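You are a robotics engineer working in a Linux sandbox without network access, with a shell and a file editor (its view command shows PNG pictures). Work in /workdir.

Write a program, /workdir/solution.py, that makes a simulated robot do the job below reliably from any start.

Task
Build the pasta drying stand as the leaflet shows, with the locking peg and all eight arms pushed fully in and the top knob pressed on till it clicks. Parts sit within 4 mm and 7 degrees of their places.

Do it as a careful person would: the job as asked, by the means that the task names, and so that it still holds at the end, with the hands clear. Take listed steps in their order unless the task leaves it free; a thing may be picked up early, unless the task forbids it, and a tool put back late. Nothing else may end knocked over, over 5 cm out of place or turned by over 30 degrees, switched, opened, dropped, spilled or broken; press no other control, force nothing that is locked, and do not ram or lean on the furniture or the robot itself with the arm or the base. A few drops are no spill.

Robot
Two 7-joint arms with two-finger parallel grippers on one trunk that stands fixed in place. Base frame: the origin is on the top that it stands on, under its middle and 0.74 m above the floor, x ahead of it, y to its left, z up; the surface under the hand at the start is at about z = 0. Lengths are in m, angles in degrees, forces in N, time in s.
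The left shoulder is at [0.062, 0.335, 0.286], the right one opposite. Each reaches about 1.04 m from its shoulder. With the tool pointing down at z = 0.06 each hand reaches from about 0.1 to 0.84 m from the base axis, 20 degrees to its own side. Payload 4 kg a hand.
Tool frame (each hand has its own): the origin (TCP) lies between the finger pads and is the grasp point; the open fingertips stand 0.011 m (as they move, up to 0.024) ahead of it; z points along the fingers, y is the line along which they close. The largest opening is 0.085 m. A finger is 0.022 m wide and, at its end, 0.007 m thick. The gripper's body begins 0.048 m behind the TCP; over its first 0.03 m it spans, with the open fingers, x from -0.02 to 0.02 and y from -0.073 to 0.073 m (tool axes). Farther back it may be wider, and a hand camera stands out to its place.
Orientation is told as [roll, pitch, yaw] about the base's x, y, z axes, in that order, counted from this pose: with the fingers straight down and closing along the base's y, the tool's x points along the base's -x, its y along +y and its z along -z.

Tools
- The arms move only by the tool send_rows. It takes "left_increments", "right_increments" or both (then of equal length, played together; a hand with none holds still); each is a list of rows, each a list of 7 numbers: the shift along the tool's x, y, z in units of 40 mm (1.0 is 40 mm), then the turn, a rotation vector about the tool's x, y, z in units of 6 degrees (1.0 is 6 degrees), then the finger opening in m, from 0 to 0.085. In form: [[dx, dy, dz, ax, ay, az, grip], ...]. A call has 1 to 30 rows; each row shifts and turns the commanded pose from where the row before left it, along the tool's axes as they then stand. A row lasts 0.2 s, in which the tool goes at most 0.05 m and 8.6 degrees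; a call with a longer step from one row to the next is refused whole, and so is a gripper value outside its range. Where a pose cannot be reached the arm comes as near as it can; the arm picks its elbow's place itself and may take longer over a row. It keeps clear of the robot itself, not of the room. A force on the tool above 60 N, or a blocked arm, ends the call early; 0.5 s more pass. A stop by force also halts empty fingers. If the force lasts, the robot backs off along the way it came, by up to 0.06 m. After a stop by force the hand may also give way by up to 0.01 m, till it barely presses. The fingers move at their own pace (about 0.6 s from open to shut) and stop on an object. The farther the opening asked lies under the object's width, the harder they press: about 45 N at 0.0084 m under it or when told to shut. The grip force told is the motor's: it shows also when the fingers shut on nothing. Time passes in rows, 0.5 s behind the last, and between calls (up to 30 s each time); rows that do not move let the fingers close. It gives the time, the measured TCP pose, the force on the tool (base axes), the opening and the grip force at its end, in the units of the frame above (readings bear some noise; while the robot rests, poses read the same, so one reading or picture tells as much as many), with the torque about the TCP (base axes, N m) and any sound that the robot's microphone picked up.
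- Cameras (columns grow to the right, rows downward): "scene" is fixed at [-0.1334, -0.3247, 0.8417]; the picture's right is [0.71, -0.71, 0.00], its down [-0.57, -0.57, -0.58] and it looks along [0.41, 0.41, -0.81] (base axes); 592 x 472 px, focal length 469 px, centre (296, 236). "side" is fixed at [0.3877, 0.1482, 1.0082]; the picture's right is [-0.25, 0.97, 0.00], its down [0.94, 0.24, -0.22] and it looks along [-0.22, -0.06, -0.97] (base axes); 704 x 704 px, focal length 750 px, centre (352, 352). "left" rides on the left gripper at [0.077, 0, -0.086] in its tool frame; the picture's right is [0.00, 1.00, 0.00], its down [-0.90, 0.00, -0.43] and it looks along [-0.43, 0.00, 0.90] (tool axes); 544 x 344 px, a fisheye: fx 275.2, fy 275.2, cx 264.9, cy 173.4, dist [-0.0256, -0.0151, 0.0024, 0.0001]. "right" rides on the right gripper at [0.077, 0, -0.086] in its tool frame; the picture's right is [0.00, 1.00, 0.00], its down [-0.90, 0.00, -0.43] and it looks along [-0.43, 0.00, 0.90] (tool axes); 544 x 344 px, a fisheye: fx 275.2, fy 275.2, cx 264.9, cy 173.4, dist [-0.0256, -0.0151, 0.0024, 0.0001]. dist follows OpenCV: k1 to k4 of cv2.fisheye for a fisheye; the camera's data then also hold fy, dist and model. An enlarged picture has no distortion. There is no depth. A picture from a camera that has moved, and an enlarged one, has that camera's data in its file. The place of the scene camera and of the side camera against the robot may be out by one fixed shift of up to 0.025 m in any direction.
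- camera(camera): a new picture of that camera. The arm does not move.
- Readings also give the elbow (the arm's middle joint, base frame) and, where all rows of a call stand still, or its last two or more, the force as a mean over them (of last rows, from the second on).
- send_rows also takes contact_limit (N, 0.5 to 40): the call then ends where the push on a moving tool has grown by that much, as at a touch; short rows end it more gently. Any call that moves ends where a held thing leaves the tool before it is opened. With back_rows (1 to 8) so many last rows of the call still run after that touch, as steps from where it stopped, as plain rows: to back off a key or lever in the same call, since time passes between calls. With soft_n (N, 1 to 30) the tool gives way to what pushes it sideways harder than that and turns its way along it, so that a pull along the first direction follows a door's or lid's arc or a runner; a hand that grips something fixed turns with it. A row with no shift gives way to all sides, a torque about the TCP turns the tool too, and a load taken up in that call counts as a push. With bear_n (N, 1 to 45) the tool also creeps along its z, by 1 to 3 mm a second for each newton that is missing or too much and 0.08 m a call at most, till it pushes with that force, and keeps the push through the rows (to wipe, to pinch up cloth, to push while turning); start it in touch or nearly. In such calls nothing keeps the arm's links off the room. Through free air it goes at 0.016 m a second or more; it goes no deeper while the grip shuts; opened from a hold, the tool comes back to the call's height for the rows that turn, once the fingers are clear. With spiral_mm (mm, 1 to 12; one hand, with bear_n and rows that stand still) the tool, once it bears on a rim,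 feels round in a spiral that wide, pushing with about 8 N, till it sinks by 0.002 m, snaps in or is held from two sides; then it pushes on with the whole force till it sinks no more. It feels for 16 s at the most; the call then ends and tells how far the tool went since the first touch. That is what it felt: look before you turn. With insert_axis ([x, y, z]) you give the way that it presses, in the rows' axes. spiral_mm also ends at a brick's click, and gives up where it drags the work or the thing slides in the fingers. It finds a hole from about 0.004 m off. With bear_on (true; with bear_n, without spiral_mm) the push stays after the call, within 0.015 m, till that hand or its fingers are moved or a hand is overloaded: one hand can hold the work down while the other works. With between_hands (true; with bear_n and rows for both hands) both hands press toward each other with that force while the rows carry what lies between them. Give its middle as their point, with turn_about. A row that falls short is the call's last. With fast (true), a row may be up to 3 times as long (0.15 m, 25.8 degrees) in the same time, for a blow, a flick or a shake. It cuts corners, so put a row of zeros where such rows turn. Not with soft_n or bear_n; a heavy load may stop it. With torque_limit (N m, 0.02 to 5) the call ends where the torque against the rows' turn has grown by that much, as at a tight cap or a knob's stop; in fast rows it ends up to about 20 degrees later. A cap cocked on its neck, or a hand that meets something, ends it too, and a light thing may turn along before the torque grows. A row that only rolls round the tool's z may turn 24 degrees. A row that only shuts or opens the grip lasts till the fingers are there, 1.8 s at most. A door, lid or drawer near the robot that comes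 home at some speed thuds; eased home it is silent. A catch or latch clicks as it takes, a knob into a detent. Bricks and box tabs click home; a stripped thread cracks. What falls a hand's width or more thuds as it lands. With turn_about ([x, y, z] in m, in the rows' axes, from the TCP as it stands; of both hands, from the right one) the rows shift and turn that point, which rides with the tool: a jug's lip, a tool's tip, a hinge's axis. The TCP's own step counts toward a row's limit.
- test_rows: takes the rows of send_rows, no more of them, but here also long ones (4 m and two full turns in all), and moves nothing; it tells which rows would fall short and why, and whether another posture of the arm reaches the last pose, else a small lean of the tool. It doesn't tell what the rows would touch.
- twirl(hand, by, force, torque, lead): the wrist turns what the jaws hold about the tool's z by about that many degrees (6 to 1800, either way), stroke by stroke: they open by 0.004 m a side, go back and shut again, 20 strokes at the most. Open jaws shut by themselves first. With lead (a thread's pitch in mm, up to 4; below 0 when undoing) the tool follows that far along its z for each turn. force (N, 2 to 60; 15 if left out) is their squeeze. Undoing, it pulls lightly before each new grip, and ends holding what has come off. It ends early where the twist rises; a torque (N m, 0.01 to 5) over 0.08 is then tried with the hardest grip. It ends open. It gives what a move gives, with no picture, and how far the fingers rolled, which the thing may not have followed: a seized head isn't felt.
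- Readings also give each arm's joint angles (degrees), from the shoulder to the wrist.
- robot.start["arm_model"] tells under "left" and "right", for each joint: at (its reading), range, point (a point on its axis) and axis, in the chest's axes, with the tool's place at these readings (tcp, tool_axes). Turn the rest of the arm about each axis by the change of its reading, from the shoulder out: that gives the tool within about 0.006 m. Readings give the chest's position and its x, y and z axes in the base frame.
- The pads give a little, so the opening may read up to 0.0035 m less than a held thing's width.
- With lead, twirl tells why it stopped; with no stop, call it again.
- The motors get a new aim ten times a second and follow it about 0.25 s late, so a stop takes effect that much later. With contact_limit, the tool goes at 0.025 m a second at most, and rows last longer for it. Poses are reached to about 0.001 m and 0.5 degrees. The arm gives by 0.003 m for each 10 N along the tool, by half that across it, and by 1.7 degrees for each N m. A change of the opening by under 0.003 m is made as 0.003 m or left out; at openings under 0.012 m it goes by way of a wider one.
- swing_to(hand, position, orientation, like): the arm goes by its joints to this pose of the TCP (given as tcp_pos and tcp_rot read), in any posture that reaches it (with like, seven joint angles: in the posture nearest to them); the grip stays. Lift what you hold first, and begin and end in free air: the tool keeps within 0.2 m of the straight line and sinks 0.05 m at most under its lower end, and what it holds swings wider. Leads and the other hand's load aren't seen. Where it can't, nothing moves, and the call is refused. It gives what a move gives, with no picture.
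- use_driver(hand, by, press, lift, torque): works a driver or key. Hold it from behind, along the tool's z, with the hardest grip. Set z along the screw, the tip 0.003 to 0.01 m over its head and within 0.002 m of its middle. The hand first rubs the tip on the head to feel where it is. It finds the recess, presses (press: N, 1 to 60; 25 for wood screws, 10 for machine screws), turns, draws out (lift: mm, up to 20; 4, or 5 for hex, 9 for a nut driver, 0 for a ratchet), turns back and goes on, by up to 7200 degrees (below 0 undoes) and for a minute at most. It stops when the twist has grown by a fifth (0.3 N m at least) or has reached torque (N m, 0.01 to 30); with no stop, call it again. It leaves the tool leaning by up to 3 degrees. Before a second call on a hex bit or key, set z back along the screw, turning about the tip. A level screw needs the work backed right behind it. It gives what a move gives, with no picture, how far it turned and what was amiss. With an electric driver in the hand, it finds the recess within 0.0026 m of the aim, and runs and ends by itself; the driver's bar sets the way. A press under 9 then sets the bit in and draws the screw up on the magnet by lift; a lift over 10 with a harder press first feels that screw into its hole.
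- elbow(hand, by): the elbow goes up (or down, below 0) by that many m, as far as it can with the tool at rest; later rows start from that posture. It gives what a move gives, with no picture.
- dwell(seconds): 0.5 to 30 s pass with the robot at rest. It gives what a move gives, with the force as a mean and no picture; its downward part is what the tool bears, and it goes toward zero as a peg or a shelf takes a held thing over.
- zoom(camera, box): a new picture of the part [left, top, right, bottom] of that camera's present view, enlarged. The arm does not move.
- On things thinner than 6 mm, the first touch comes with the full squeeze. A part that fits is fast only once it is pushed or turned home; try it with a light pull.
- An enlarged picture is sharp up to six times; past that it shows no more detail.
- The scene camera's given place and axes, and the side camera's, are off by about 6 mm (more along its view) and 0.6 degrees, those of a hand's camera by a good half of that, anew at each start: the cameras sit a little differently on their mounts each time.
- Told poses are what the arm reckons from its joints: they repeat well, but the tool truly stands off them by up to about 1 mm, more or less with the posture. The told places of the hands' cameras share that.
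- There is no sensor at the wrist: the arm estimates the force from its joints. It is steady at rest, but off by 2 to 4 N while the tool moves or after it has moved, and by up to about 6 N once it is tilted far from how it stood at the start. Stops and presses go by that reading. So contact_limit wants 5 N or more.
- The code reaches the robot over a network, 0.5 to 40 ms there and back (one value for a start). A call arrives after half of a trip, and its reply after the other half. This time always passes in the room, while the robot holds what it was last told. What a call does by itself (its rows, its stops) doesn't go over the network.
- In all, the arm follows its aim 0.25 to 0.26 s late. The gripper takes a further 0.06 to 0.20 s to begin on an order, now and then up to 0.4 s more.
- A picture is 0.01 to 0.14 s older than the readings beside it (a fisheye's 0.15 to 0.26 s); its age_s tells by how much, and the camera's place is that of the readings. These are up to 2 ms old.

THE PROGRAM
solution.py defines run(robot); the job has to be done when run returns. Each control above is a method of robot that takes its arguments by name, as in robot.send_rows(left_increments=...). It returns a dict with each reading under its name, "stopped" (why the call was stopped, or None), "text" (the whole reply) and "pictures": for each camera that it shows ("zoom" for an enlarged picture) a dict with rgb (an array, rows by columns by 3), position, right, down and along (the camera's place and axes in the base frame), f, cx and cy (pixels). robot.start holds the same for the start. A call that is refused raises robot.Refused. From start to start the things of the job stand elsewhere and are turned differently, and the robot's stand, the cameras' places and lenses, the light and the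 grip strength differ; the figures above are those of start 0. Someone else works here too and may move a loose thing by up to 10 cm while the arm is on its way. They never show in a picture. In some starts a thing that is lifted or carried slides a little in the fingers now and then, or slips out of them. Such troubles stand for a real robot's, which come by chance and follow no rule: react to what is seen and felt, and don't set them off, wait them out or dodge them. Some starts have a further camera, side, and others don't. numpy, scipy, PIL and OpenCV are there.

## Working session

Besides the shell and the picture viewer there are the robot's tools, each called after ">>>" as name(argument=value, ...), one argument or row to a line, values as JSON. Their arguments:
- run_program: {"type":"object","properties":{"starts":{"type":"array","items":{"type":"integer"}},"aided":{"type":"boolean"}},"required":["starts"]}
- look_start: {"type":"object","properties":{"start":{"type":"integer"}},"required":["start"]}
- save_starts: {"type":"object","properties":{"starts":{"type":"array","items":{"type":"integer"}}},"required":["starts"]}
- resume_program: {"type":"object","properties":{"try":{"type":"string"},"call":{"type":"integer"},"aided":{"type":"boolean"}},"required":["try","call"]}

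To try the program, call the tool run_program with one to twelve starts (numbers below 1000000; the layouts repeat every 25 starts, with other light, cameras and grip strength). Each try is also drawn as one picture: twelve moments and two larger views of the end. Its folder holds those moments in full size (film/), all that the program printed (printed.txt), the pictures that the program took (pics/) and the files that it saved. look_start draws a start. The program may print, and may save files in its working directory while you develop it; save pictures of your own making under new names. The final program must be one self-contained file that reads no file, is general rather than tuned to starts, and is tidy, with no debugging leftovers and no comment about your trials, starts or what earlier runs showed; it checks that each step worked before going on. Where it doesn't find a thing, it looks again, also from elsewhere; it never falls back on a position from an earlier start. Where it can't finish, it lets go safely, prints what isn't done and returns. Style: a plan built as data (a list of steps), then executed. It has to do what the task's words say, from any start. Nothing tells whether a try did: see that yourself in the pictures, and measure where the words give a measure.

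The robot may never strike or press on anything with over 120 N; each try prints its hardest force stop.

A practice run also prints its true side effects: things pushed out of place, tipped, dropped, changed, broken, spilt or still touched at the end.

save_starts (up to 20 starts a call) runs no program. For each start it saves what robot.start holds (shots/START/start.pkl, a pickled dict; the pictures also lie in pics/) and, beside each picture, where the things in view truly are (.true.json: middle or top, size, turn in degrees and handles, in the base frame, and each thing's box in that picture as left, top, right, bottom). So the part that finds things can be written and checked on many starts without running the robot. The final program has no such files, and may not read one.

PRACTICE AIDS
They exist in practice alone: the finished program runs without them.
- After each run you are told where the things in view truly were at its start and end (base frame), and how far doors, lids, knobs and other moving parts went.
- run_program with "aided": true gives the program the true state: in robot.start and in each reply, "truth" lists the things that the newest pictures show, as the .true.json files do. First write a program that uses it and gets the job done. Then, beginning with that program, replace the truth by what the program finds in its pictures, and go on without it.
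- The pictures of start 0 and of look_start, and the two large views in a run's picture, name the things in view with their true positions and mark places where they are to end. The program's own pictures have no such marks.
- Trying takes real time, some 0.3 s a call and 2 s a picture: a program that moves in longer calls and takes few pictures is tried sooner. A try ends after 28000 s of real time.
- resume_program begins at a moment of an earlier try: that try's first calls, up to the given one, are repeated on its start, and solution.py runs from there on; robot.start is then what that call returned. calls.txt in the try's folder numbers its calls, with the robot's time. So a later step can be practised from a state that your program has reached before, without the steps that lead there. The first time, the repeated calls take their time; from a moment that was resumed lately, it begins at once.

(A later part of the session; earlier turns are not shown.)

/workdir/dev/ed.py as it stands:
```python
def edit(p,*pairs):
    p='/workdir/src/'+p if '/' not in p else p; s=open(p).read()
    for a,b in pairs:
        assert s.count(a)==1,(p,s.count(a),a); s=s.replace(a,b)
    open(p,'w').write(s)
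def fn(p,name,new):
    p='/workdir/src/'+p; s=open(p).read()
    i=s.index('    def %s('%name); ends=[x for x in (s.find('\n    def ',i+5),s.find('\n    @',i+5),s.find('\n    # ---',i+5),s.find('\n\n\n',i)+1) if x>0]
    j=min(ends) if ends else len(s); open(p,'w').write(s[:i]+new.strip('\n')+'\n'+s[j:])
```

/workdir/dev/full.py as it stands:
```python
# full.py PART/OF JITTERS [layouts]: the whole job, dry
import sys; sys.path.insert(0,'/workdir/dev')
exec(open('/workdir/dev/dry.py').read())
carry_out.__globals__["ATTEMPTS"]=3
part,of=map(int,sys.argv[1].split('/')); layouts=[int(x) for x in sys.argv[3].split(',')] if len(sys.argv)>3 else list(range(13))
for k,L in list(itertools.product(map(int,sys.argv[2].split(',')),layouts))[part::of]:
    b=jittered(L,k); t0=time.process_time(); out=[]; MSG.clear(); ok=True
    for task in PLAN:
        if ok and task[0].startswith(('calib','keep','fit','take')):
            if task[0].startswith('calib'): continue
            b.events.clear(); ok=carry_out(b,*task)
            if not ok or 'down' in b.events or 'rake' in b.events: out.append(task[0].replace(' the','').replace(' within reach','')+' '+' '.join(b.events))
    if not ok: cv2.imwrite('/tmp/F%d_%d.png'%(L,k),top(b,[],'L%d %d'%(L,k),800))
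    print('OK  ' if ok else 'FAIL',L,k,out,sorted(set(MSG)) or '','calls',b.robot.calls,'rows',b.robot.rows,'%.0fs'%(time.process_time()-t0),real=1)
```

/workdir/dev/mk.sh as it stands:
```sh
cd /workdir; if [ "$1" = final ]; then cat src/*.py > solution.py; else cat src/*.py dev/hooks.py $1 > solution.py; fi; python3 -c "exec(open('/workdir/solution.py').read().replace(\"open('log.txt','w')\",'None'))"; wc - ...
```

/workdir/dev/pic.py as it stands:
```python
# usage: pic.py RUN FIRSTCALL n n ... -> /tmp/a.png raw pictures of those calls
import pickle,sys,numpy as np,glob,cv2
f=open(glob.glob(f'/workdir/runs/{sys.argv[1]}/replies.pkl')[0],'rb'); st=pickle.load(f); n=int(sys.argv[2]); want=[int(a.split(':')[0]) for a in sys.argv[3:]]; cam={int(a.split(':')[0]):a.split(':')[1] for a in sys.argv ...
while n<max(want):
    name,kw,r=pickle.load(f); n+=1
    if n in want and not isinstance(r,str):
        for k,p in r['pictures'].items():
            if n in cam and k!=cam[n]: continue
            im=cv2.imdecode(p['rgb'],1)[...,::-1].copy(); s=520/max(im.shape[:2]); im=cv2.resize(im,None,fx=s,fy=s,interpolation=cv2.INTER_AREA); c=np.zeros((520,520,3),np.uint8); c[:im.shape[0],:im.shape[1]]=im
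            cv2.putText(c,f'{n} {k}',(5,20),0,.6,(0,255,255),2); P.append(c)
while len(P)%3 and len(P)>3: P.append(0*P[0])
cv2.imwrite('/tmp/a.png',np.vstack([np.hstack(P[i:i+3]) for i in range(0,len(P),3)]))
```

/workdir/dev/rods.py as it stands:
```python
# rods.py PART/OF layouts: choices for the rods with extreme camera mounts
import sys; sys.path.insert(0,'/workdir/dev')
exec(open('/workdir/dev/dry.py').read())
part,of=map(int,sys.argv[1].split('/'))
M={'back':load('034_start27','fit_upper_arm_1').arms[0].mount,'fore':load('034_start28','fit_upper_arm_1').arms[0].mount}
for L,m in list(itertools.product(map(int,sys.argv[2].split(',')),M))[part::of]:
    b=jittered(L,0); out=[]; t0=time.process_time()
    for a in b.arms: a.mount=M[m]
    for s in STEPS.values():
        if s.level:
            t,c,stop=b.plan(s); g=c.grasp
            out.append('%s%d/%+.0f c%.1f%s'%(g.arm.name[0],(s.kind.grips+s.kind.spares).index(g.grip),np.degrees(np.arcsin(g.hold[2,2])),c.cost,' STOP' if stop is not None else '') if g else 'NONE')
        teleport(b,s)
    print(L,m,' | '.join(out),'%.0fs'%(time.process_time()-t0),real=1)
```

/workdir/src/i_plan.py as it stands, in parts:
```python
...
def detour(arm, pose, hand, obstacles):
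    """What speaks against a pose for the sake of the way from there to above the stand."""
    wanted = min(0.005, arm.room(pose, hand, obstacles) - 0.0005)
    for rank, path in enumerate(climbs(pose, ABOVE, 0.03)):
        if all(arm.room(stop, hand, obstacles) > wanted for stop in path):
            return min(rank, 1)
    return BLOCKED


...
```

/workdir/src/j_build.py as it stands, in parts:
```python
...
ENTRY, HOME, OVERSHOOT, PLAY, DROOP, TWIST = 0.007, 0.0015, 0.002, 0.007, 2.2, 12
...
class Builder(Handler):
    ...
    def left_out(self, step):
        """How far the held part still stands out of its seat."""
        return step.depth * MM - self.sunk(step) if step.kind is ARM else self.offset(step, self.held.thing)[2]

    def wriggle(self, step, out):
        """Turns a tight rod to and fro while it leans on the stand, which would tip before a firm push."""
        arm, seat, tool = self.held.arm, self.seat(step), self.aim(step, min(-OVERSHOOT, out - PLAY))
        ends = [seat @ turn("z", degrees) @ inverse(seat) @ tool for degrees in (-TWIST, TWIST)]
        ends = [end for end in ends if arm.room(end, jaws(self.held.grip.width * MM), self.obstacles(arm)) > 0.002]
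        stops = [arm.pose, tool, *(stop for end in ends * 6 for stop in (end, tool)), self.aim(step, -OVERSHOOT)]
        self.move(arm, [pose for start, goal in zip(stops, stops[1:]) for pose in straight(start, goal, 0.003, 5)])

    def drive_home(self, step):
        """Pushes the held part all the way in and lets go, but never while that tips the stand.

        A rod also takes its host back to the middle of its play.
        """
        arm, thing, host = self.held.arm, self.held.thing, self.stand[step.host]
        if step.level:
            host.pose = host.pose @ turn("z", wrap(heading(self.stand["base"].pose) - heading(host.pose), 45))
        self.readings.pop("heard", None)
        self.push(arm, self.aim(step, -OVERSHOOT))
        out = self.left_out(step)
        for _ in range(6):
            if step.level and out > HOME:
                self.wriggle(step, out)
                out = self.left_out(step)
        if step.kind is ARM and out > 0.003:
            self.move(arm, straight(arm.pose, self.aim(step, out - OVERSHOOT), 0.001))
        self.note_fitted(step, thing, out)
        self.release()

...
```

```bash
cd /workdir/dev; PYTHONPATH=. python3 - <<'E'
from ed import *
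edit('i_plan.py',('''            return min(rank, 1)
''','''            return 0.4 * min(rank, 1)
'''))
E
cd ..; sh dev/mk.sh; export OMP_NUM_THREADS=1; (python3 dev/rods.py 0/2 2,3,4,8,10 > /tmp/r0.txt 2>&1 &) ; timeout 560 python3 dev/rods.py 1/2 2,3,4,8,10 > /tmp/r1.txt 2>&1; sleep 15; sort -n /tmp/r0.txt /tmp/r1.txt
```

```text
2140 solution.py
11 back r0/-0 c2.4 | l0/-0 c0.8 | l0/-0 c0.9 | l0/-0 c1.1 | r0/-0 c1.2 | l0/-0 c1.0 | l0/-0 c1.1 | r0/-0 c1.2 | r0/-0 c1.2 34s
2 back r1/+10 c8.9 STOP | l0/-0 c0.8 | l0/-0 c0.9 | l0/-0 c1.9 | l0/-0 c1.2 | l2/+10 c2.7 | l2/+10 c2.8 | l1/+10 c7.2 STOP | l1/+10 c7.1 STOP 113s
2 fore r1/+10 c8.9 STOP | l0/-0 c0.8 | l0/-0 c0.9 | l0/-0 c1.9 | l0/-0 c1.2 | l3/+10 c2.3 | l3/+10 c2.8 | l3/+10 c3.1 | l3/+10 c3.0 56s
3 back r2/+20 c9.4 STOP | l0/-0 c0.8 | l0/-0 c0.9 | l0/-0 c1.1 | l0/-0 c1.0 | l0/-0 c1.5 | l2/+10 c2.4 | l2/+10 c2.9 | l4/-0 c3.7 51s
3 fore r2/+20 c9.4 STOP | l0/-0 c0.8 | l0/-0 c0.9 | l0/-0 c1.1 | l0/-0 c1.0 | l0/-0 c1.5 | l3/+10 c2.3 | l3/+10 c2.9 | l3/+10 c2.6 51s
4 back r2/+20 c10.4 STOP | l0/-0 c0.8 | l0/-0 c1.0 | l0/-0 c1.4 | l0/-0 c1.0 | l0/-0 c1.1 | l0/-0 c1.6 | l0/-0 c2.0 | l0/-0 c2.3 47s
4 fore r2/+20 c10.4 STOP | l0/-0 c0.8 | l0/-0 c1.0 | l0/-0 c1.4 | l0/-0 c1.0 | l0/-0 c1.1 | l0/-0 c1.6 | l0/-0 c2.0 | l0/-0 c2.3 48s
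8 back r1/+10 c8.4 STOP | l0/-0 c0.8 | l0/-0 c0.9 | l0/-0 c1.1 | l0/-0 c0.9 | l0/-0 c1.3 | l0/-0 c1.5 | l0/-0 c1.9 | l0/-0 c1.8 51s
8 fore r1/+10 c8.4 STOP | l0/-0 c0.8 | l0/-0 c0.9 | l0/-0 c1.1 | l0/-0 c0.9 | l0/-0 c1.3 | l0/-0 c1.5 | l0/-0 c1.9 | l0/-0 c1.8 51s
10 fore r1/+10 c8.6 STOP | l0/-0 c0.8 | l0/-0 c0.9 | l0/-0 c1.1 | l0/-0 c1.1 | l0/-0 c1.0 | l0/-0 c1.3 | l0/-0 c2.0 | l0/-0 c1.8 52s
12 back r1/-0 c3.3 | l0/-0 c0.8 | l0/-0 c0.9 | l0/-0 c1.1 | l0/-0 c1.0 | l0/-0 c0.9 | l0/-0 c1.0 | l0/-0 c1.2 | l0/-0 c1.0 37s
```

>>> run_program(
  starts=[27,28],
  aided=true,
)

```text
start 27: the program ran to its end; ended at 1521 s after 697 calls; force stops 0; side effects: none; picture: runs/036_start27/film.png
truly, at the start (base frame, m): marble base middle [0.259, 0.078, 0.034], turned -60.0 degrees; tall post middle [0.345, 0.241, 0.087], turned -72.0 degrees; locking peg middle [0.211, -0.414, 0.021], turned -178.0 degrees; square hub middle [0.057, 0.136, 0.014], turned -79.0 degrees; drying arm middle [0.199, -0.158, 0.021], turned -178.0 degrees; drying arm middle [0.2, -0.19, 0.021], turned -178.0 degrees; drying arm middle [0.201, -0.222, 0.021], turned -178.0 degrees; drying arm middle [0.203, -0.254, 0.021], turned -178.0 degrees; square hub middle [0.158, 0.24, 0.014], turned -94.0 degrees; drying arm middle [0.204, -0.286, 0.021], turned -178.0 degrees; drying arm middle [0.205, -0.318, 0.021], turned -178.0 degrees; drying arm middle [0.206, -0.35, 0.021], turned -178.0 degrees; drying arm middle [0.207, -0.382, 0.021], turned -178.0 degrees; short post middle [0.307, 0.333, 0.043], turned -119.0 degrees; noodle wand middle [0.223, 0.38, 0.062], turned -113.0 degrees; top knob middle [0.244, 0.247, 0.014], turned -87.0 degrees
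truly, at the end (base frame, m): marble base middle [0.259, 0.078, 0.034], turned -60.0 degrees; tall post middle [0.259, 0.078, 0.111], turned -60.0 degrees; locking peg middle [0.284, 0.037, 0.05], turned -58.0 degrees; square hub middle [0.259, 0.078, 0.237], turned -104.0 degrees; drying arm middle [0.3, 0.008, 0.16], turned -60.0 degrees; drying arm middle [0.329, 0.119, 0.16], turned 31.0 degrees; drying arm middle [0.216, 0.147, 0.16], turned 122.0 degrees; drying arm middle [0.189, 0.037, 0.161], turned -150.0 degrees; square hub middle [0.259, 0.078, 0.163], turned 30.0 degrees; drying arm middle [0.338, 0.059, 0.233], turned -14.0 degrees; drying arm middle [0.28, 0.157, 0.234], turned 75.0 degrees; drying arm middle [0.181, 0.1, 0.234], turned 164.0 degrees; drying arm middle [0.239, 0.0, 0.234], turned -105.0 degrees; short post middle [0.259, 0.078, 0.22], turned -149.0 degrees; noodle wand middle [0.198, 0.103, 0.08], turned 90.0 degrees; top knob middle [0.259, 0.078, 0.265], turned 85.0 degrees
fit the upper arm 4: the drying arm slipped out of the fingers
fit the top knob: the top knob slipped out of the fingers
fit the top knob: the top knob is not where it was
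the stand is built
calls 697 real 2583 cpu 304

start 28: the program ran to its end; ended at 1426 s after 683 calls; force stops 0; side effects: none; picture: runs/036_start28/film.png
truly, at the start (base frame, m): marble base middle [0.278, 0.102, 0.034], turned -81.0 degrees; tall post middle [0.424, 0.235, 0.087], turned -112.0 degrees; locking peg middle [0.216, -0.373, 0.021], turned -175.0 degrees; square hub middle [0.104, 0.165, 0.014], turned -86.0 degrees; drying arm middle [0.192, -0.118, 0.021], turned -175.0 degrees; drying arm middle [0.195, -0.15, 0.021], turned -175.0 degrees; drying arm middle [0.198, -0.182, 0.021], turned -175.0 degrees; drying arm middle [0.2, -0.214, 0.021], turned -175.0 degrees; square hub middle [0.191, 0.249, 0.014], turned -112.0 degrees; drying arm middle [0.203, -0.246, 0.021], turned -175.0 degrees; drying arm middle [0.206, -0.277, 0.021], turned -175.0 degrees; drying arm middle [0.208, -0.309, 0.021], turned -175.0 degrees; drying arm middle [0.211, -0.341, 0.021], turned -175.0 degrees; short post middle [0.248, 0.353, 0.043], turned -124.0 degrees; noodle wand middle [0.349, 0.36, 0.062], turned -84.0 degrees; top knob middle [0.292, 0.255, 0.014], turned -62.0 degrees
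truly, at the end (base frame, m): marble base middle [0.278, 0.102, 0.034], turned -81.0 degrees; tall post middle [0.278, 0.102, 0.111], turned -81.0 degrees; locking peg middle [0.284, 0.054, 0.05], turned -84.0 degrees; square hub middle [0.279, 0.102, 0.237], turned 145.0 degrees; drying arm middle [0.291, 0.021, 0.16], turned -81.0 degrees; drying arm middle [0.358, 0.116, 0.159], turned 11.0 degrees; drying arm middle [0.264, 0.181, 0.161], turned 100.0 degrees; drying arm middle [0.197, 0.092, 0.16], turned -174.0 degrees; square hub middle [0.278, 0.102, 0.163], turned 9.0 degrees; drying arm middle [0.346, 0.056, 0.233], turned -34.0 degrees; drying arm middle [0.325, 0.168, 0.234], turned 55.0 degrees; drying arm middle [0.212, 0.148, 0.234], turned 145.0 degrees; drying arm middle [0.231, 0.036, 0.234], turned -126.0 degrees; short post middle [0.278, 0.102, 0.22], turned 100.0 degrees; noodle wand middle [0.23, 0.147, 0.08], turned -97.0 degrees; top knob middle [0.278, 0.102, 0.265], turned 112.0 degrees
fit the short post: the short post slipped out of the fingers
the stand is built
calls 683 real 2624 cpu 193
```

```bash
cd /workdir; ps aux --sort=-%cpu | head -4 | cut -c1-150; for r in 036_start27 036_start28; do echo == $r; grep -E "plan|TROUBLE|REFUSED|sunk|rake|sup 0.[012]|press|set_down|relocate" runs/$r/log.txt | grep -v -E "sunk \('[5-8]\.. of" | sed -E "s/ cpu .*//; s/array//g" | cut -c1-150; done
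```

```text
USER       PID %CPU %MEM    VSZ   RSS TTY      STAT START   TIME COMMAND
root         1  0.2  0.3  67136 14148 ?        S<Ll Dec29   5:05 /process_api --firecracker-init --addr 0.0.0.0:2024 --max-ws-buffer-size 32768 --bloc
root      9673  0.2  0.0      0     0 ?        R    Dec30   0:48 [kdamond.0]
== 036_start27
[58 132s]   measure leaflet 6 sup 0.29 d [-1.8 50.4  0. ] [-0.  -0.1 -1.1] sd [0.4 0.5 0.1] 
[58 132s]   measure leaflet 6 sup 0.21 d [-7.2  3.7  0. ] [-0.   0.1 -1.7] sd [0.5 0.5 0.1] 
[58 132s]   measure leaflet 6 sup 0.22 d [-5.1 32.1  0. ] [ 0.1  0.1 -1.1] sd [0.4 0.5 0.1] 
[58 132s]   measure leaflet 6 sup 0.14 d [-7.8  7.9  0. ] [-0.  -0.   1.5] sd [0.7 0.7 0.1] 
[69 174s]   measure top knob 1 sup 0.28 d [-1.9  0.4  0.7] [-0.  -0.2 -0. ] sd [1.5 0.5 0.4] err [-1.5  1.3  1.9] tilt 0
[69 174s]   measure top knob 1 sup 0.29 d [ 0.6 -1.2 -0.5] [-0.1  0.1  0. ] sd [1.8 0.5 0.4] err [-0.4  1.  -0.7] tilt 0
[69 174s]   measure top knob 1 sup 0.29 d [-2.8 -0.6 -0.2] [-0.1 -0.  -0. ] sd [1.7 0.5 0.4] err [-1.1  1.   2.8] tilt 0
[69 174s]   measure top knob 1 sup 0.27 d [-1.8  1.  -0.1] [ 0. -0.  0.] sd [1.8 0.5 0.4] err [-1.1 -0.4  1.8] tilt 0
[69 174s]   measure top knob 1 sup 0.24 d [-1.5  2.  -0.4] [-0.1 -0.  -0. ] sd [1.8 0.5 0.4] err [0.  1.8 1.5] tilt 0
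[79 220s] plan ('top knob', ([244., 247.,  14.]), ('right', 'grip', 1, 'tilt 0', 'cost 1.4'), None)
[79 220s] plan ('upper hub', ([ 57., 136.,  14.]), ('right', 'grip', 0, 'tilt 15', 'cost 1.1'), None)
[79 220s] plan ('short post', ([307., 333.,  43.]), ('right', 'grip', 0, 'tilt 15', 'cost 1.0'), None)
[79 220s] plan ('lower hub', ([159., 239.,  14.]), ('right', 'grip', 0, 'tilt 0', 'cost 0.9'), None)
[79 220s] plan ('wand', ([223., 382.,  62.]), ('right', 'grip', 0, 'tilt 15', 'cost 1.4'), None)
[107 283s] plan ('tall post', ([346., 241.,  86.]), ('left', 'grip', 0, 'tilt 0', 'cost 0.5'), None)
[135 335s] plan ('locking peg', ([ 209., -414.,   20.]), ('right', 'grip', 1, 'tilt 18', 'cost 8.7'), ([ 0.34, -0.07,  0.  ]))
[154 399s] set_down ('', '')
[154 399s] plan ('locking peg', ([290., -72.,   6.]), ('left', 'grip', 1, 'tilt 3', 'cost 1.7'), None)
[187 462s] plan ('lower hub', ([159., 239.,  14.]), ('right', 'grip', 0, 'tilt 0', 'cost 0.9'), None)
[214 515s] plan ('lower arm 1', ([ 199., -158.,   20.]), ('left', 'grip', 0, 'tilt 0', 'cost 0.8'), None)
[241 563s] sunk ('18.7 of 18.4', 'true out', '0.4')
[246 566s] plan ('lower arm 2', ([ 200., -190.,   20.]), ('left', 'grip', 0, 'tilt 0', 'cost 0.8'), None)
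[267 600s] sunk ('4.8 of 18.4', 'true out', '12.0')
[284 616s] sunk ('19.1 of 18.4', 'true out', '0.4')
[289 620s] plan ('lower arm 3', ([ 202., -222.,   20.]), ('left', 'grip', 0, 'tilt 0', 'cost 1.7'), None)
[313 666s] sunk ('18.6 of 18.4', 'true out', '0.0')
[318 670s] plan ('lower arm 4', ([ 203., -254.,   20.]), ('left', 'grip', 0, 'tilt 15', 'cost 1.1'), None)
[341 708s] sunk ('18.2 of 18.4', 'true out', '0.4')
[346 711s] plan ('short post', ([307., 333.,  43.]), ('right', 'grip', 0, 'tilt 15', 'cost 1.0'), None)
[373 757s] plan ('upper hub', ([ 57., 136.,  14.]), ('right', 'grip', 0, 'tilt 15', 'cost 1.0'), None)
[398 798s] plan ('upper arm 1', ([ 204., -286.,   20.]), ('right', 'grip', 3, 'tilt 31', 'cost 4.4'), None)
[424 841s] sunk ('20.2 of 18.4', 'true out', '-0.3')
[429 845s] plan ('upper arm 2', ([ 205., -318.,   20.]), ('right', 'grip', 3, 'tilt 31', 'cost 5.4'), None)
[453 900s] sunk ('18.5 of 18.4', 'true out', '-0.3')
[458 903s] plan ('upper arm 3', ([ 206., -350.,   20.]), ('left', 'grip', 1, 'tilt 18', 'cost 7.2'), ([ 0.32, -0.15,  0.  ]))
[474 969s] set_down ('', '')
[474 969s] plan ('upper arm 3', ([ 320., -223.,    6.]), ('left', 'grip', 1, 'tilt 1', 'cost 1.6'), None)
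[496 996s] sunk ('18.1 of 18.4', 'true out', '0.6')
[501 1000s] plan ('upper arm 4', ([ 208., -382.,   20.]), ('left', 'grip', 1, 'tilt 18', 'cost 6.8'), ([ 0.32, -0.15,  0.  ]))
[507 1042s] TROUBLE the drying arm slipped out of the fingers
[507 1042s] TROUBLE the left arm cannot go there
[523 1104s] relocate ('', '')
[523 1104s] plan ('upper arm 4', ([ 209., -379.,   23.]), ('left', 'grip', 0, 'tilt 16', 'cost 2.2'), None)
[547 1141s] sunk ('18.5 of 18.4', 'true out', '-0.6')
[552 1144s] plan ('top knob', ([244., 247.,  14.]), ('right', 'grip', 1, 'tilt 0', 'cost 2.1'), None)
[562 1181s] TROUBLE the top knob slipped out of the fingers
[562 1181s] TROUBLE the right arm cannot go there
[574 1220s]   measure top knob 1 sup 0.26 d [ 1.4 -2.4  1.1] [ 1.8 -1.7 -0. ] sd [1.6 0.5 0.4] err [ 3.5 -0.3 -1. ] tilt 88
[574 1220s]   measure top knob 1 sup 0.27 d [ 4.  -1.1  2.1] [ 4.8 -0.8  0. ] sd [1.2 0.4 0.4] err [-1.1  0.4 -3.8] tilt 88
[574 1220s]   measure top knob 1 sup 0.26 d [ 3.4 -2.7  2.1] [-5.1 -3.6  0. ] sd [1.1 0.4 0.4] err [ 1.3 -0.4 -2.5] tilt 88
[578 1236s]   measure top knob 2 sup 0.24 d [-3.6 -1.4 -0.2] [2.6 4.8 0. ] sd [0.9 0.3 0.3] err [ 1.2 -0.   2.4] tilt 88
[578 1236s]   measure top knob 2 sup 0.22 d [ 2.  -2.9  1.2] [ 1.  -1.5 -0. ] sd [1.1 0.3 0.3] err [ 3.7 -0.6 -1.7] tilt 88
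[578 1236s]   measure top knob 2 sup 0.29 d [ 8.4  1.9 -1.6] [1.1 4.2 0. ] sd [1.1 0.4 0.3] err [-0.4  0.7 -9.5] tilt 88
[578 1236s]   measure top knob 2 sup 0.29 d [10.8  3.8 -0.8] [ 0.6  0.9 -0. ] sd [1.1 0.3 0.3] err [ -1.2  -0.6 -11. ] tilt 88
[578 1236s]   measure top knob 2 sup 0.24 d [ 4.2 -1.   2.2] [ 4.8 -0.8 -0. ] sd [1.  0.3 0.3] err [-1.   0.2 -4. ] tilt 88
[578 1236s]   measure top knob 2 sup 0.25 d [ 3.6 -2.8  2.2] [-4.9 -3.5  0. ] sd [1.  0.3 0.3] err [ 1.2 -0.7 -2.8] tilt 88
[578 1236s]   measure top knob 2 sup 0.25 d [ 5.1 -1.9  1.9] [-1.3  2.  -0. ] sd [0.9 0.3 0.3] err [ 2.7 -0.2 -5.6] tilt 88
[578 1236s] relocate ('', '')
[578 1236s] plan ('top knob', ([266., 234.,  14.]), ('left', 'grip', 3, 'tilt 45', 'cost 13.8'), ([0.41, 0.25, 0.01]))
[594 1297s] set_down ('', '')
[594 1297s] plan ('top knob', ([410., 261.,  14.]), ('left', 'grip', 1, 'tilt 60', 'cost 5.9'), None)
[598 1313s] TROUBLE the top knob is not where it was
[610 1346s]   measure top knob 1 sup 0.29 d [ 2. -2.  2.] [-4.2  2.9 -0. ] sd [1.5 0.5 0.4] err [-0.2 -0.4 -2.5] tilt 90
[612 1353s]   measure top knob 2 sup 0.29 d [ 0.5 -1.6  1.8] [-3.9  4.8 -0.1] sd [0.6 0.3 0.3] err [ 0.2 -0.5 -1.5] tilt 90
[612 1353s]   measure top knob 2 sup 0.28 d [-0.1  0.3 -1.5] [-4.   1.9  0.1] sd [0.6 0.3 0.3] err [ 3.8  0.8 -0.2] tilt 90
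[612 1353s] relocate ('', '')
[612 1353s] plan ('top knob', ([407., 246.,  14.]), ('left', 'grip', 1, 'tilt 60', 'cost 6.6'), None)
[646 1422s] press ('top knob', '')
== 036_start28
[60 136s]   measure leaflet 6 sup 0.27 d [  3. -12.   0.] [-0.  -0.  -1.1] sd [0.4 0.5 0.1] 
[60 136s]   measure leaflet 6 sup 0.23 d [ 5.  57.7 -0. ] [ 0.   0.  -4.1] sd [0.4 0.6 0.1] 
[60 136s]   measure leaflet 6 sup 0.19 d [ 4.7  7.6 -0. ] [-0.   0.1  1.6] sd [0.5 0.5 0.1] 
[60 136s]   measure leaflet 6 sup 0.16 d [ 4.5 17.6 -0. ] [-0.   0.   1.1] sd [0.5 0.5 0.1] 
[60 136s]   measure leaflet 6 sup 0.20 d [ 6.8 16.1  0. ] [ 0.  -0.  -0.4] sd [0.5 0.5 0.1] 
[60 136s]   measure leaflet 6 sup 0.17 d [ 6.2 -1.9 -0. ] [-0.   0.   1.7] sd [0.5 0.5 0.1] 
[60 136s]   measure leaflet 6 sup 0.16 d [  0.6 -19.3  -0. ] [0.  0.  0.6] sd [0.8 0.6 0.1] 
[73 184s]   measure top knob 1 sup 0.29 d [-1.6 -2.8 -1.3] [-0.  -0.1  0. ] sd [1.6 0.5 0.4] err [ 0.2 -0.6  1.6] tilt 0
[73 184s]   measure top knob 1 sup 0.24 d [ 7.8 -2.4 -1.3] [ 0. -0.  0.] sd [1.9 0.5 0.4] err [ 1.9  0.2 -7.8] tilt 0
[73 184s]   measure top knob 1 sup 0.23 d [ 4.5  0.8 -0. ] [ 0.  0. -0.] sd [2.1 0.5 0.4] err [-0.3  2.6 -4.6] tilt 0
[73 184s]   measure top knob 1 sup 0.23 d [-3.1  1.   0.7] [0. 0. 0.] sd [1.9 0.5 0.4] err [-0.6  3.   3.1] tilt 0
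[73 184s]   measure top knob 1 sup 0.22 d [-1.5  1.6 -0.2] [ 0.1 -0.   0. ] sd [2.  0.5 0.4] err [-0.7  1.5  1.5] tilt 0
[73 184s]   measure top knob 1 sup 0.24 d [-2.   2.5  0.2] [-0. -0.  0.] sd [1.7 0.5 0.4] err [-1.2  0.7  2. ] tilt 0
[73 184s]   measure top knob 1 sup 0.25 d [ 0.2  2.9 -0.2] [ 0.  -0.1  0. ] sd [2.  0.5 0.4] err [-0.3 -0.3 -0.2] tilt 0
[73 184s]   measure top knob 1 sup 0.27 d [7.9 2.4 0.3] [ 0.  -0.1  0. ] sd [1.9 0.5 0.4] err [ 0.2  0.1 -7.8] tilt 0
[73 184s]   measure top knob 1 sup 0.26 d [11.2 -3.2  0.4] [-0.1  0.   0. ] sd [1.7 0.5 0.4] err [ -1.    5.3 -11.2] tilt 0
[73 184s]   measure top knob 1 sup 0.13 d [ 2.1 -0.1  0.6] [ 0. -0.  0.] sd [2.2 0.5 0.4] err [ 0.1  2.  -2.1] tilt 0
[73 184s]   measure top knob 1 sup 0.14 d [ 0.6 -3.1  0.6] [ 0.  0. -0.] sd [2.1 0.5 0.4] err [-2.6  2.5 -0.6] tilt 0
[73 184s]   measure top knob 1 sup 0.17 d [-4.8 -3.4  0.3] [ 0. -0. -0.] sd [2.  0.5 0.4] err [-2.8  1.7  4.8] tilt 0
[73 184s]   measure top knob 1 sup 0.27 d [-2.7 -2.7  1.5] [ 0.   0.1 -0. ] sd [1.6 0.5 0.4] err [-1.  -0.2  2.6] tilt 0
[79 200s] plan ('top knob', ([292., 255.,  14.]), ('left', 'grip', 1, 'tilt 30', 'cost 3.9'), None)
[79 200s] plan ('upper hub', ([104., 166.,  14.]), ('right', 'grip', 0, 'tilt 0', 'cost 0.6'), None)
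[79 200s] plan ('short post', ([248., 353.,  43.]), ('right', 'grip', 0, 'tilt 15', 'cost 1.0'), None)
[79 200s] plan ('lower hub', ([191., 249.,  14.]), ('right', 'grip', 0, 'tilt 0', 'cost 0.4'), None)
[79 200s] plan ('wand', ([349., 360.,  62.]), ('left', 'grip', 0, 'tilt 15', 'cost 0.8'), None)
[105 249s] plan ('tall post', ([425., 235.,  86.]), ('left', 'grip', 0, 'tilt 0', 'cost 0.2'), None)
[129 284s] plan ('locking peg', ([ 213., -373.,   20.]), ('right', 'grip', 2, 'tilt 25', 'cost 9.3'), ([ 0.4 , -0.08,  0.  ]))
[146 345s] set_down ('', '')
[146 345s] plan ('locking peg', ([350., -79.,   6.]), ('left', 'grip', 1, 'tilt 3', 'cost 1.8'), None)
[177 403s] plan ('lower hub', ([191., 249.,  14.]), ('right', 'grip', 0, 'tilt 0', 'cost 0.4'), None)
[205 457s] plan ('lower arm 1', ([ 195., -118.,   20.]), ('left', 'grip', 0, 'tilt 0', 'cost 0.8'), None)
[233 508s] sunk ('18.4 of 18.4', 'true out', '0.1')
[238 511s] plan ('lower arm 2', ([ 197., -150.,   20.]), ('left', 'grip', 0, 'tilt 0', 'cost 0.8'), None)
[261 547s] sunk ('18.6 of 18.4', 'true out', '-0.0')
[266 550s] plan ('lower arm 3', ([ 199., -181.,   20.]), ('left', 'grip', 0, 'tilt 0', 'cost 1.0'), None)
[291 597s] sunk ('18.8 of 18.4', 'true out', '0.9')
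[296 600s] plan ('lower arm 4', ([ 202., -213.,   20.]), ('left', 'grip', 0, 'tilt 0', 'cost 0.9'), None)
[320 644s] sunk ('18.7 of 18.4', 'true out', '-0.1')
[325 648s] plan ('short post', ([248., 353.,  43.]), ('right', 'grip', 0, 'tilt 15', 'cost 1.0'), None)
[336 680s] TROUBLE the short post slipped out of the fingers
[336 680s] TROUBLE the right arm cannot go there
[351 733s] relocate ('', '')
[351 733s] plan ('short post', ([  8., 171.,  17.]), None, None)
[376 848s] relocate ('', '')
[376 848s] rake [ 15.08 144.18  17.  ]
[376 848s] plan ('short post', ([ 15., 144.,  17.]), ('right', 'grip', 2, 'tilt 15', 'cost 10.8'), ([0.47, 0.22, 0.02]))
[397 907s] set_down ('', '')
[397 907s] plan ('short post', ([470., 260.,  17.]), ('left', 'grip', 1, 'tilt 45', 'cost 3.7'), None)
[424 955s] plan ('upper hub', ([104., 166.,  14.]), ('right', 'grip', 0, 'tilt 0', 'cost 0.5'), None)
[425 959s] TROUBLE the left arm cannot go there
[453 1017s] plan ('upper arm 1', ([ 204., -245.,   20.]), ('left', 'grip', 0, 'tilt 15', 'cost 1.5'), None)
[476 1060s] sunk ('1.3 of 18.4', 'true out', '17.5')
[493 1078s] sunk ('14.3 of 18.4', 'true out', '2.7')
[497 1094s] sunk ('15.3 of 18.4', 'true out', '-0.1')
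[501 1111s] sunk ('15.4 of 18.4', 'true out', '0.5')
[505 1127s] sunk ('15.4 of 18.4', 'true out', '-0.1')
[509 1144s] sunk ('15.6 of 18.4', 'true out', '-0.1')
[513 1160s] sunk ('15.5 of 18.4', 'true out', '-0.1')
[517 1177s] sunk ('15.3 of 18.4', 'true out', '-0.1')
[523 1182s] plan ('upper arm 2', ([ 206., -277.,   20.]), ('left', 'grip', 3, 'tilt 18', 'cost 2.2'), None)
[546 1220s] sunk ('18.6 of 18.4', 'true out', '-0.1')
[551 1223s] plan ('upper arm 3', ([ 209., -309.,   20.]), ('left', 'grip', 3, 'tilt 18', 'cost 2.7'), None)
[574 1261s] sunk ('19.7 of 18.4', 'true out', '-0.1')
[579 1264s] plan ('upper arm 4', ([ 211., -341.,   20.]), ('left', 'grip', 3, 'tilt 18', 'cost 2.4'), None)
[603 1301s] sunk ('18.8 of 18.4', 'true out', '-0.1')
[608 1304s] plan ('top knob', ([292., 255.,  14.]), ('left', 'grip', 1, 'tilt 30', 'cost 4.0'), None)
```

```bash
cd /workdir; awk -F'[][ ]' '$2>=453 && $2<=523' runs/036_start28/log.txt | cut -c1-170; python3 dev/pic.py 036_start28 0 472 476 489 491 493 497
```

```text
[453 1017s]   measure hub 1 sup 0.79 d [-0.2  0.2  0.6] [ 0.2 -0.  -0.2] sd [0.4 0.4 0.4] err [ 0.3 -0.1  0.3] tilt 0
[453 1017s] look_over ('upper hub', array([-0.17,  0.17,  0.64]), 'true out', '-0.0', 'yaw 44.2') cpu 0.1
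[453 1017s] ===== fit the upper arm 1
[453 1017s] plan ('upper arm 1', array([ 204., -245.,   20.]), ('left', 'grip', 0, 'tilt 15', 'cost 1.5'), None) cpu 2.9
[458 1037s]   measure drying arm 1 sup 0.75 d [-0.4 -0.4 -0.2] [-0.7  0.1 -0. ] sd [0.4 0.4 0.4] err [ 1.2  0.3 -0.2] tilt 0
[460 1041s]     send_rows left {'contact_limit': 12.0} [0.2072, -0.2409, 0.0372] F [0.7, 0.2, -0.9] op 0.0191 
[464 1051s]   measure group26 1 sup 0.65 d [-1.8  1.2 -0. ] [0.2 0.1 0.9] sd [0.6 0.6 0.5] 
[465 1051s]   measure hub 1 sup 0.72 d [ 0.3 -0.5  0.4] [ 0.   0.1 -0.5] sd [0.4 0.4 0.5] err [0.3 0.  0.3] tilt 0
[469 1054s]   measure drying arm 3 sup 0.34 d [ 2.7 -0.2  0.7] [-0.  -1.6 -0. ] sd [0.3 0.2 0.2] err [11.5 -7.7  5.4] tilt 2
[469 1054s]   measure drying arm 3 sup 0.34 d [ 2.9 -0.3  1. ] [-0.1 -1.1 -0. ] sd [0.3 0.3 0.2] err [11.7 -7.9  6.2] tilt 2
[469 1054s]   measure drying arm 3 sup 0.52 d [ -4.7  -0.1 -10.9] [-0.1  1.8 -0. ] sd [0.4 0.2 0.4] err [ 2.1 -0.9  2.2] tilt 2
[472 1057s]   measure hub 1 sup 0.51 d [-0.   0.1  0.8] [ 0. -0. -0.] sd [0.4 0.4 0.5] err [0.4 0.2 1.1] tilt 0
[475 1060s]     send_rows left {'contact_limit': 8.0} [0.3588, 0.0408, 0.2588] F [4.4, -2.5, 4.4] op 0.0097 
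[476 1060s] sunk ('1.3 of 18.4', 'true out', '17.5') cpu 0.0
[479 1066s]   measure group26 1 sup 0.67 d [ 2.7 -1.4  0.1] [ 0.1 -0.2  0.2] sd [0.6 0.6 0.5] 
[480 1066s]   measure hub 1 sup 0.74 d [-0.3  1.   0.4] [ 0.2 -0.1  0.5] sd [0.4 0.4 0.5] err [ 0.2 -0.2  0.5] tilt 0
[484 1069s]   measure drying arm 3 sup 0.67 d [-0.6 -0.  -1.6] [-0.   0.6  0. ] sd [0.3 0.2 0.3] err [0.4 0.3 1.9] tilt 0
[484 1069s]   measure drying arm 3 sup 0.67 d [-0.6 -0.  -1.7] [-0.   0.6  0. ] sd [0.3 0.2 0.3] err [0.3 0.4 1.9] tilt 0
[484 1069s]   measure drying arm 3 sup 0.68 d [-0.6 -0.  -1.7] [-0.   0.6  0. ] sd [0.3 0.2 0.3] err [0.3 0.4 1.9] tilt 0
[487 1072s]   measure hub 1 sup 0.58 d [-0.   0.4  0.2] [ 0. -0.  0.] sd [0.4 0.4 0.4] err [0.4 0.1 0.7] tilt 0
[490 1076s]     send_rows left {'contact_limit': 8.0} [0.36, 0.041, 0.2572] F [1.3, 0.2, -1.6] op 0.0097 
[491 1076s] sunk ('6.4 of 18.4', 'true out', '11.9') cpu 0.0
[492 1078s]     send_rows left {'contact_limit': 8.0} [0.3509, 0.0503, 0.2582] F [2.1, -0.8, 1.2] op 0.0097 
[493 1078s] sunk ('14.3 of 18.4', 'true out', '2.7') cpu 0.0
[497 1094s] sunk ('15.3 of 18.4', 'true out', '-0.1') cpu 0.0
[501 1111s] sunk ('15.4 of 18.4', 'true out', '0.5') cpu 0.0
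[505 1127s] sunk ('15.4 of 18.4', 'true out', '-0.1') cpu 0.0
[509 1144s] sunk ('15.6 of 18.4', 'true out', '-0.1') cpu 0.0
[513 1160s] sunk ('15.5 of 18.4', 'true out', '-0.1') cpu 0.0
[517 1177s] sunk ('15.3 of 18.4', 'true out', '-0.1') cpu 0.0
[521 1182s]   measure group26 1 sup 0.61 d [-2.3  1.6  0.2] [ 0.4 -0.  -0.4] sd [0.6 0.6 0.5] 
[522 1182s]   measure hub 1 sup 0.61 d [-0.1 -0.5 -0.1] [-0.   0.4 -0.6] sd [0.7 0.4 0.5] err [0.4 1.2 0.1] tilt 0
[523 1182s]   measure drying arm 1 sup 0.66 d [ 0.  -0.6  1.3] [-0.9 -0.8  0. ] sd [0.5 0.3 0.4] err [-0.2 -0.5  2.4] tilt 3
[523 1182s]   measure drying arm 1 sup 0.66 d [ 0.2 -0.6 -1.8] [-0.9 -0.8  0. ] sd [0.5 0.3 0.4] err [-0.1 -0.5  2.3] tilt 3
[523 1182s] look_over ('upper arm 1', array([-0.27, -0.64,  1.28]), 'true out', '0.7', 'yaw 44.4') cpu 0.2
[523 1182s] ===== fit the upper arm 2
[523 1182s] plan ('upper arm 2', array([ 206., -277.,   20.]), ('left', 'grip', 3, 'tilt 18', 'cost 2.2'), None) cpu 2.6
```

View /tmp/a.png

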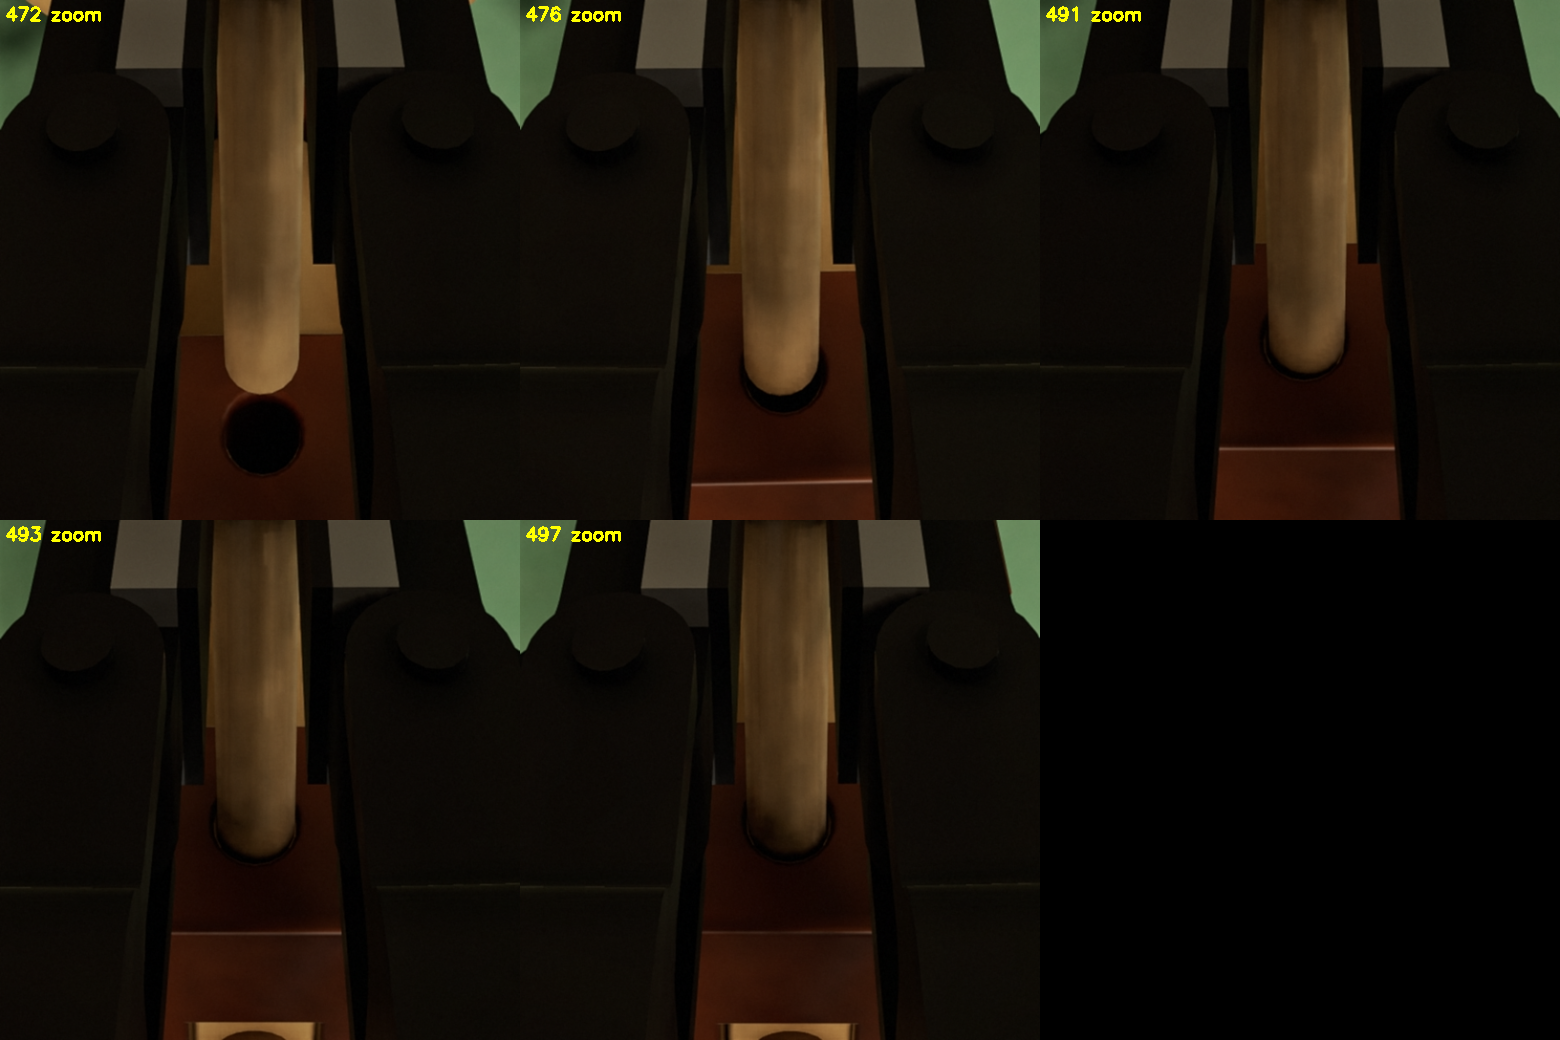

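```bash
cd /workdir/dev; PYTHONPATH=. python3 - <<'E'
from ed import *
edit('j_build.py',('''        out = self.left_out(step)
        for _ in range(6):
            if step.level and out > HOME:
                self.wriggle(step, out)
                out = self.left_out(step)
''','''        out, before = self.left_out(step), np.inf
        while step.level and HOME < out < before - 0.0004:
            self.wriggle(step, out)
            out, before = self.left_out(step), out
'''))
E
cd ..; sh dev/mk.sh; OMP_NUM_THREADS=1 python3 dev/full.py 0/1 0 5; sh dev/mk.sh final; awk 'length>120' solution.py; python3 -m pyflakes solution.py 2>&1 | head; python3 -c "import solution"; head -30 solution.py; cp solution.py /tmp/final_v1.py
```

```text
2139 solution.py
OK   5 0 []  calls 257 rows 2148 73s
2021 solution.py
python3.13: No module named pyflakes
"""Builds the pasta drying stand with two arms, guided by the hand cameras.

STEPS tells which part goes where, in the leaflet's order, and PLAN lists all the tasks that run() carries out.
The parts are found by their colours and measured by fitting their edges to enlarged pictures. Each one is
measured again in the fingers and in its place; one that slips or has been moved is sought and taken anew.
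"""
import contextlib
import functools
import itertools
from dataclasses import dataclass, field

import cv2
import numpy as np
from scipy.linalg import block_diag
from scipy.spatial.transform import Rotation

MM = 0.001
HANDS = ("left", "right")


class Trouble(Exception):
    """A step did not go as it should."""


class Slip(Exception):
    """The held thing has left the fingers."""


# ---------------------------------------------------------------- poses
```

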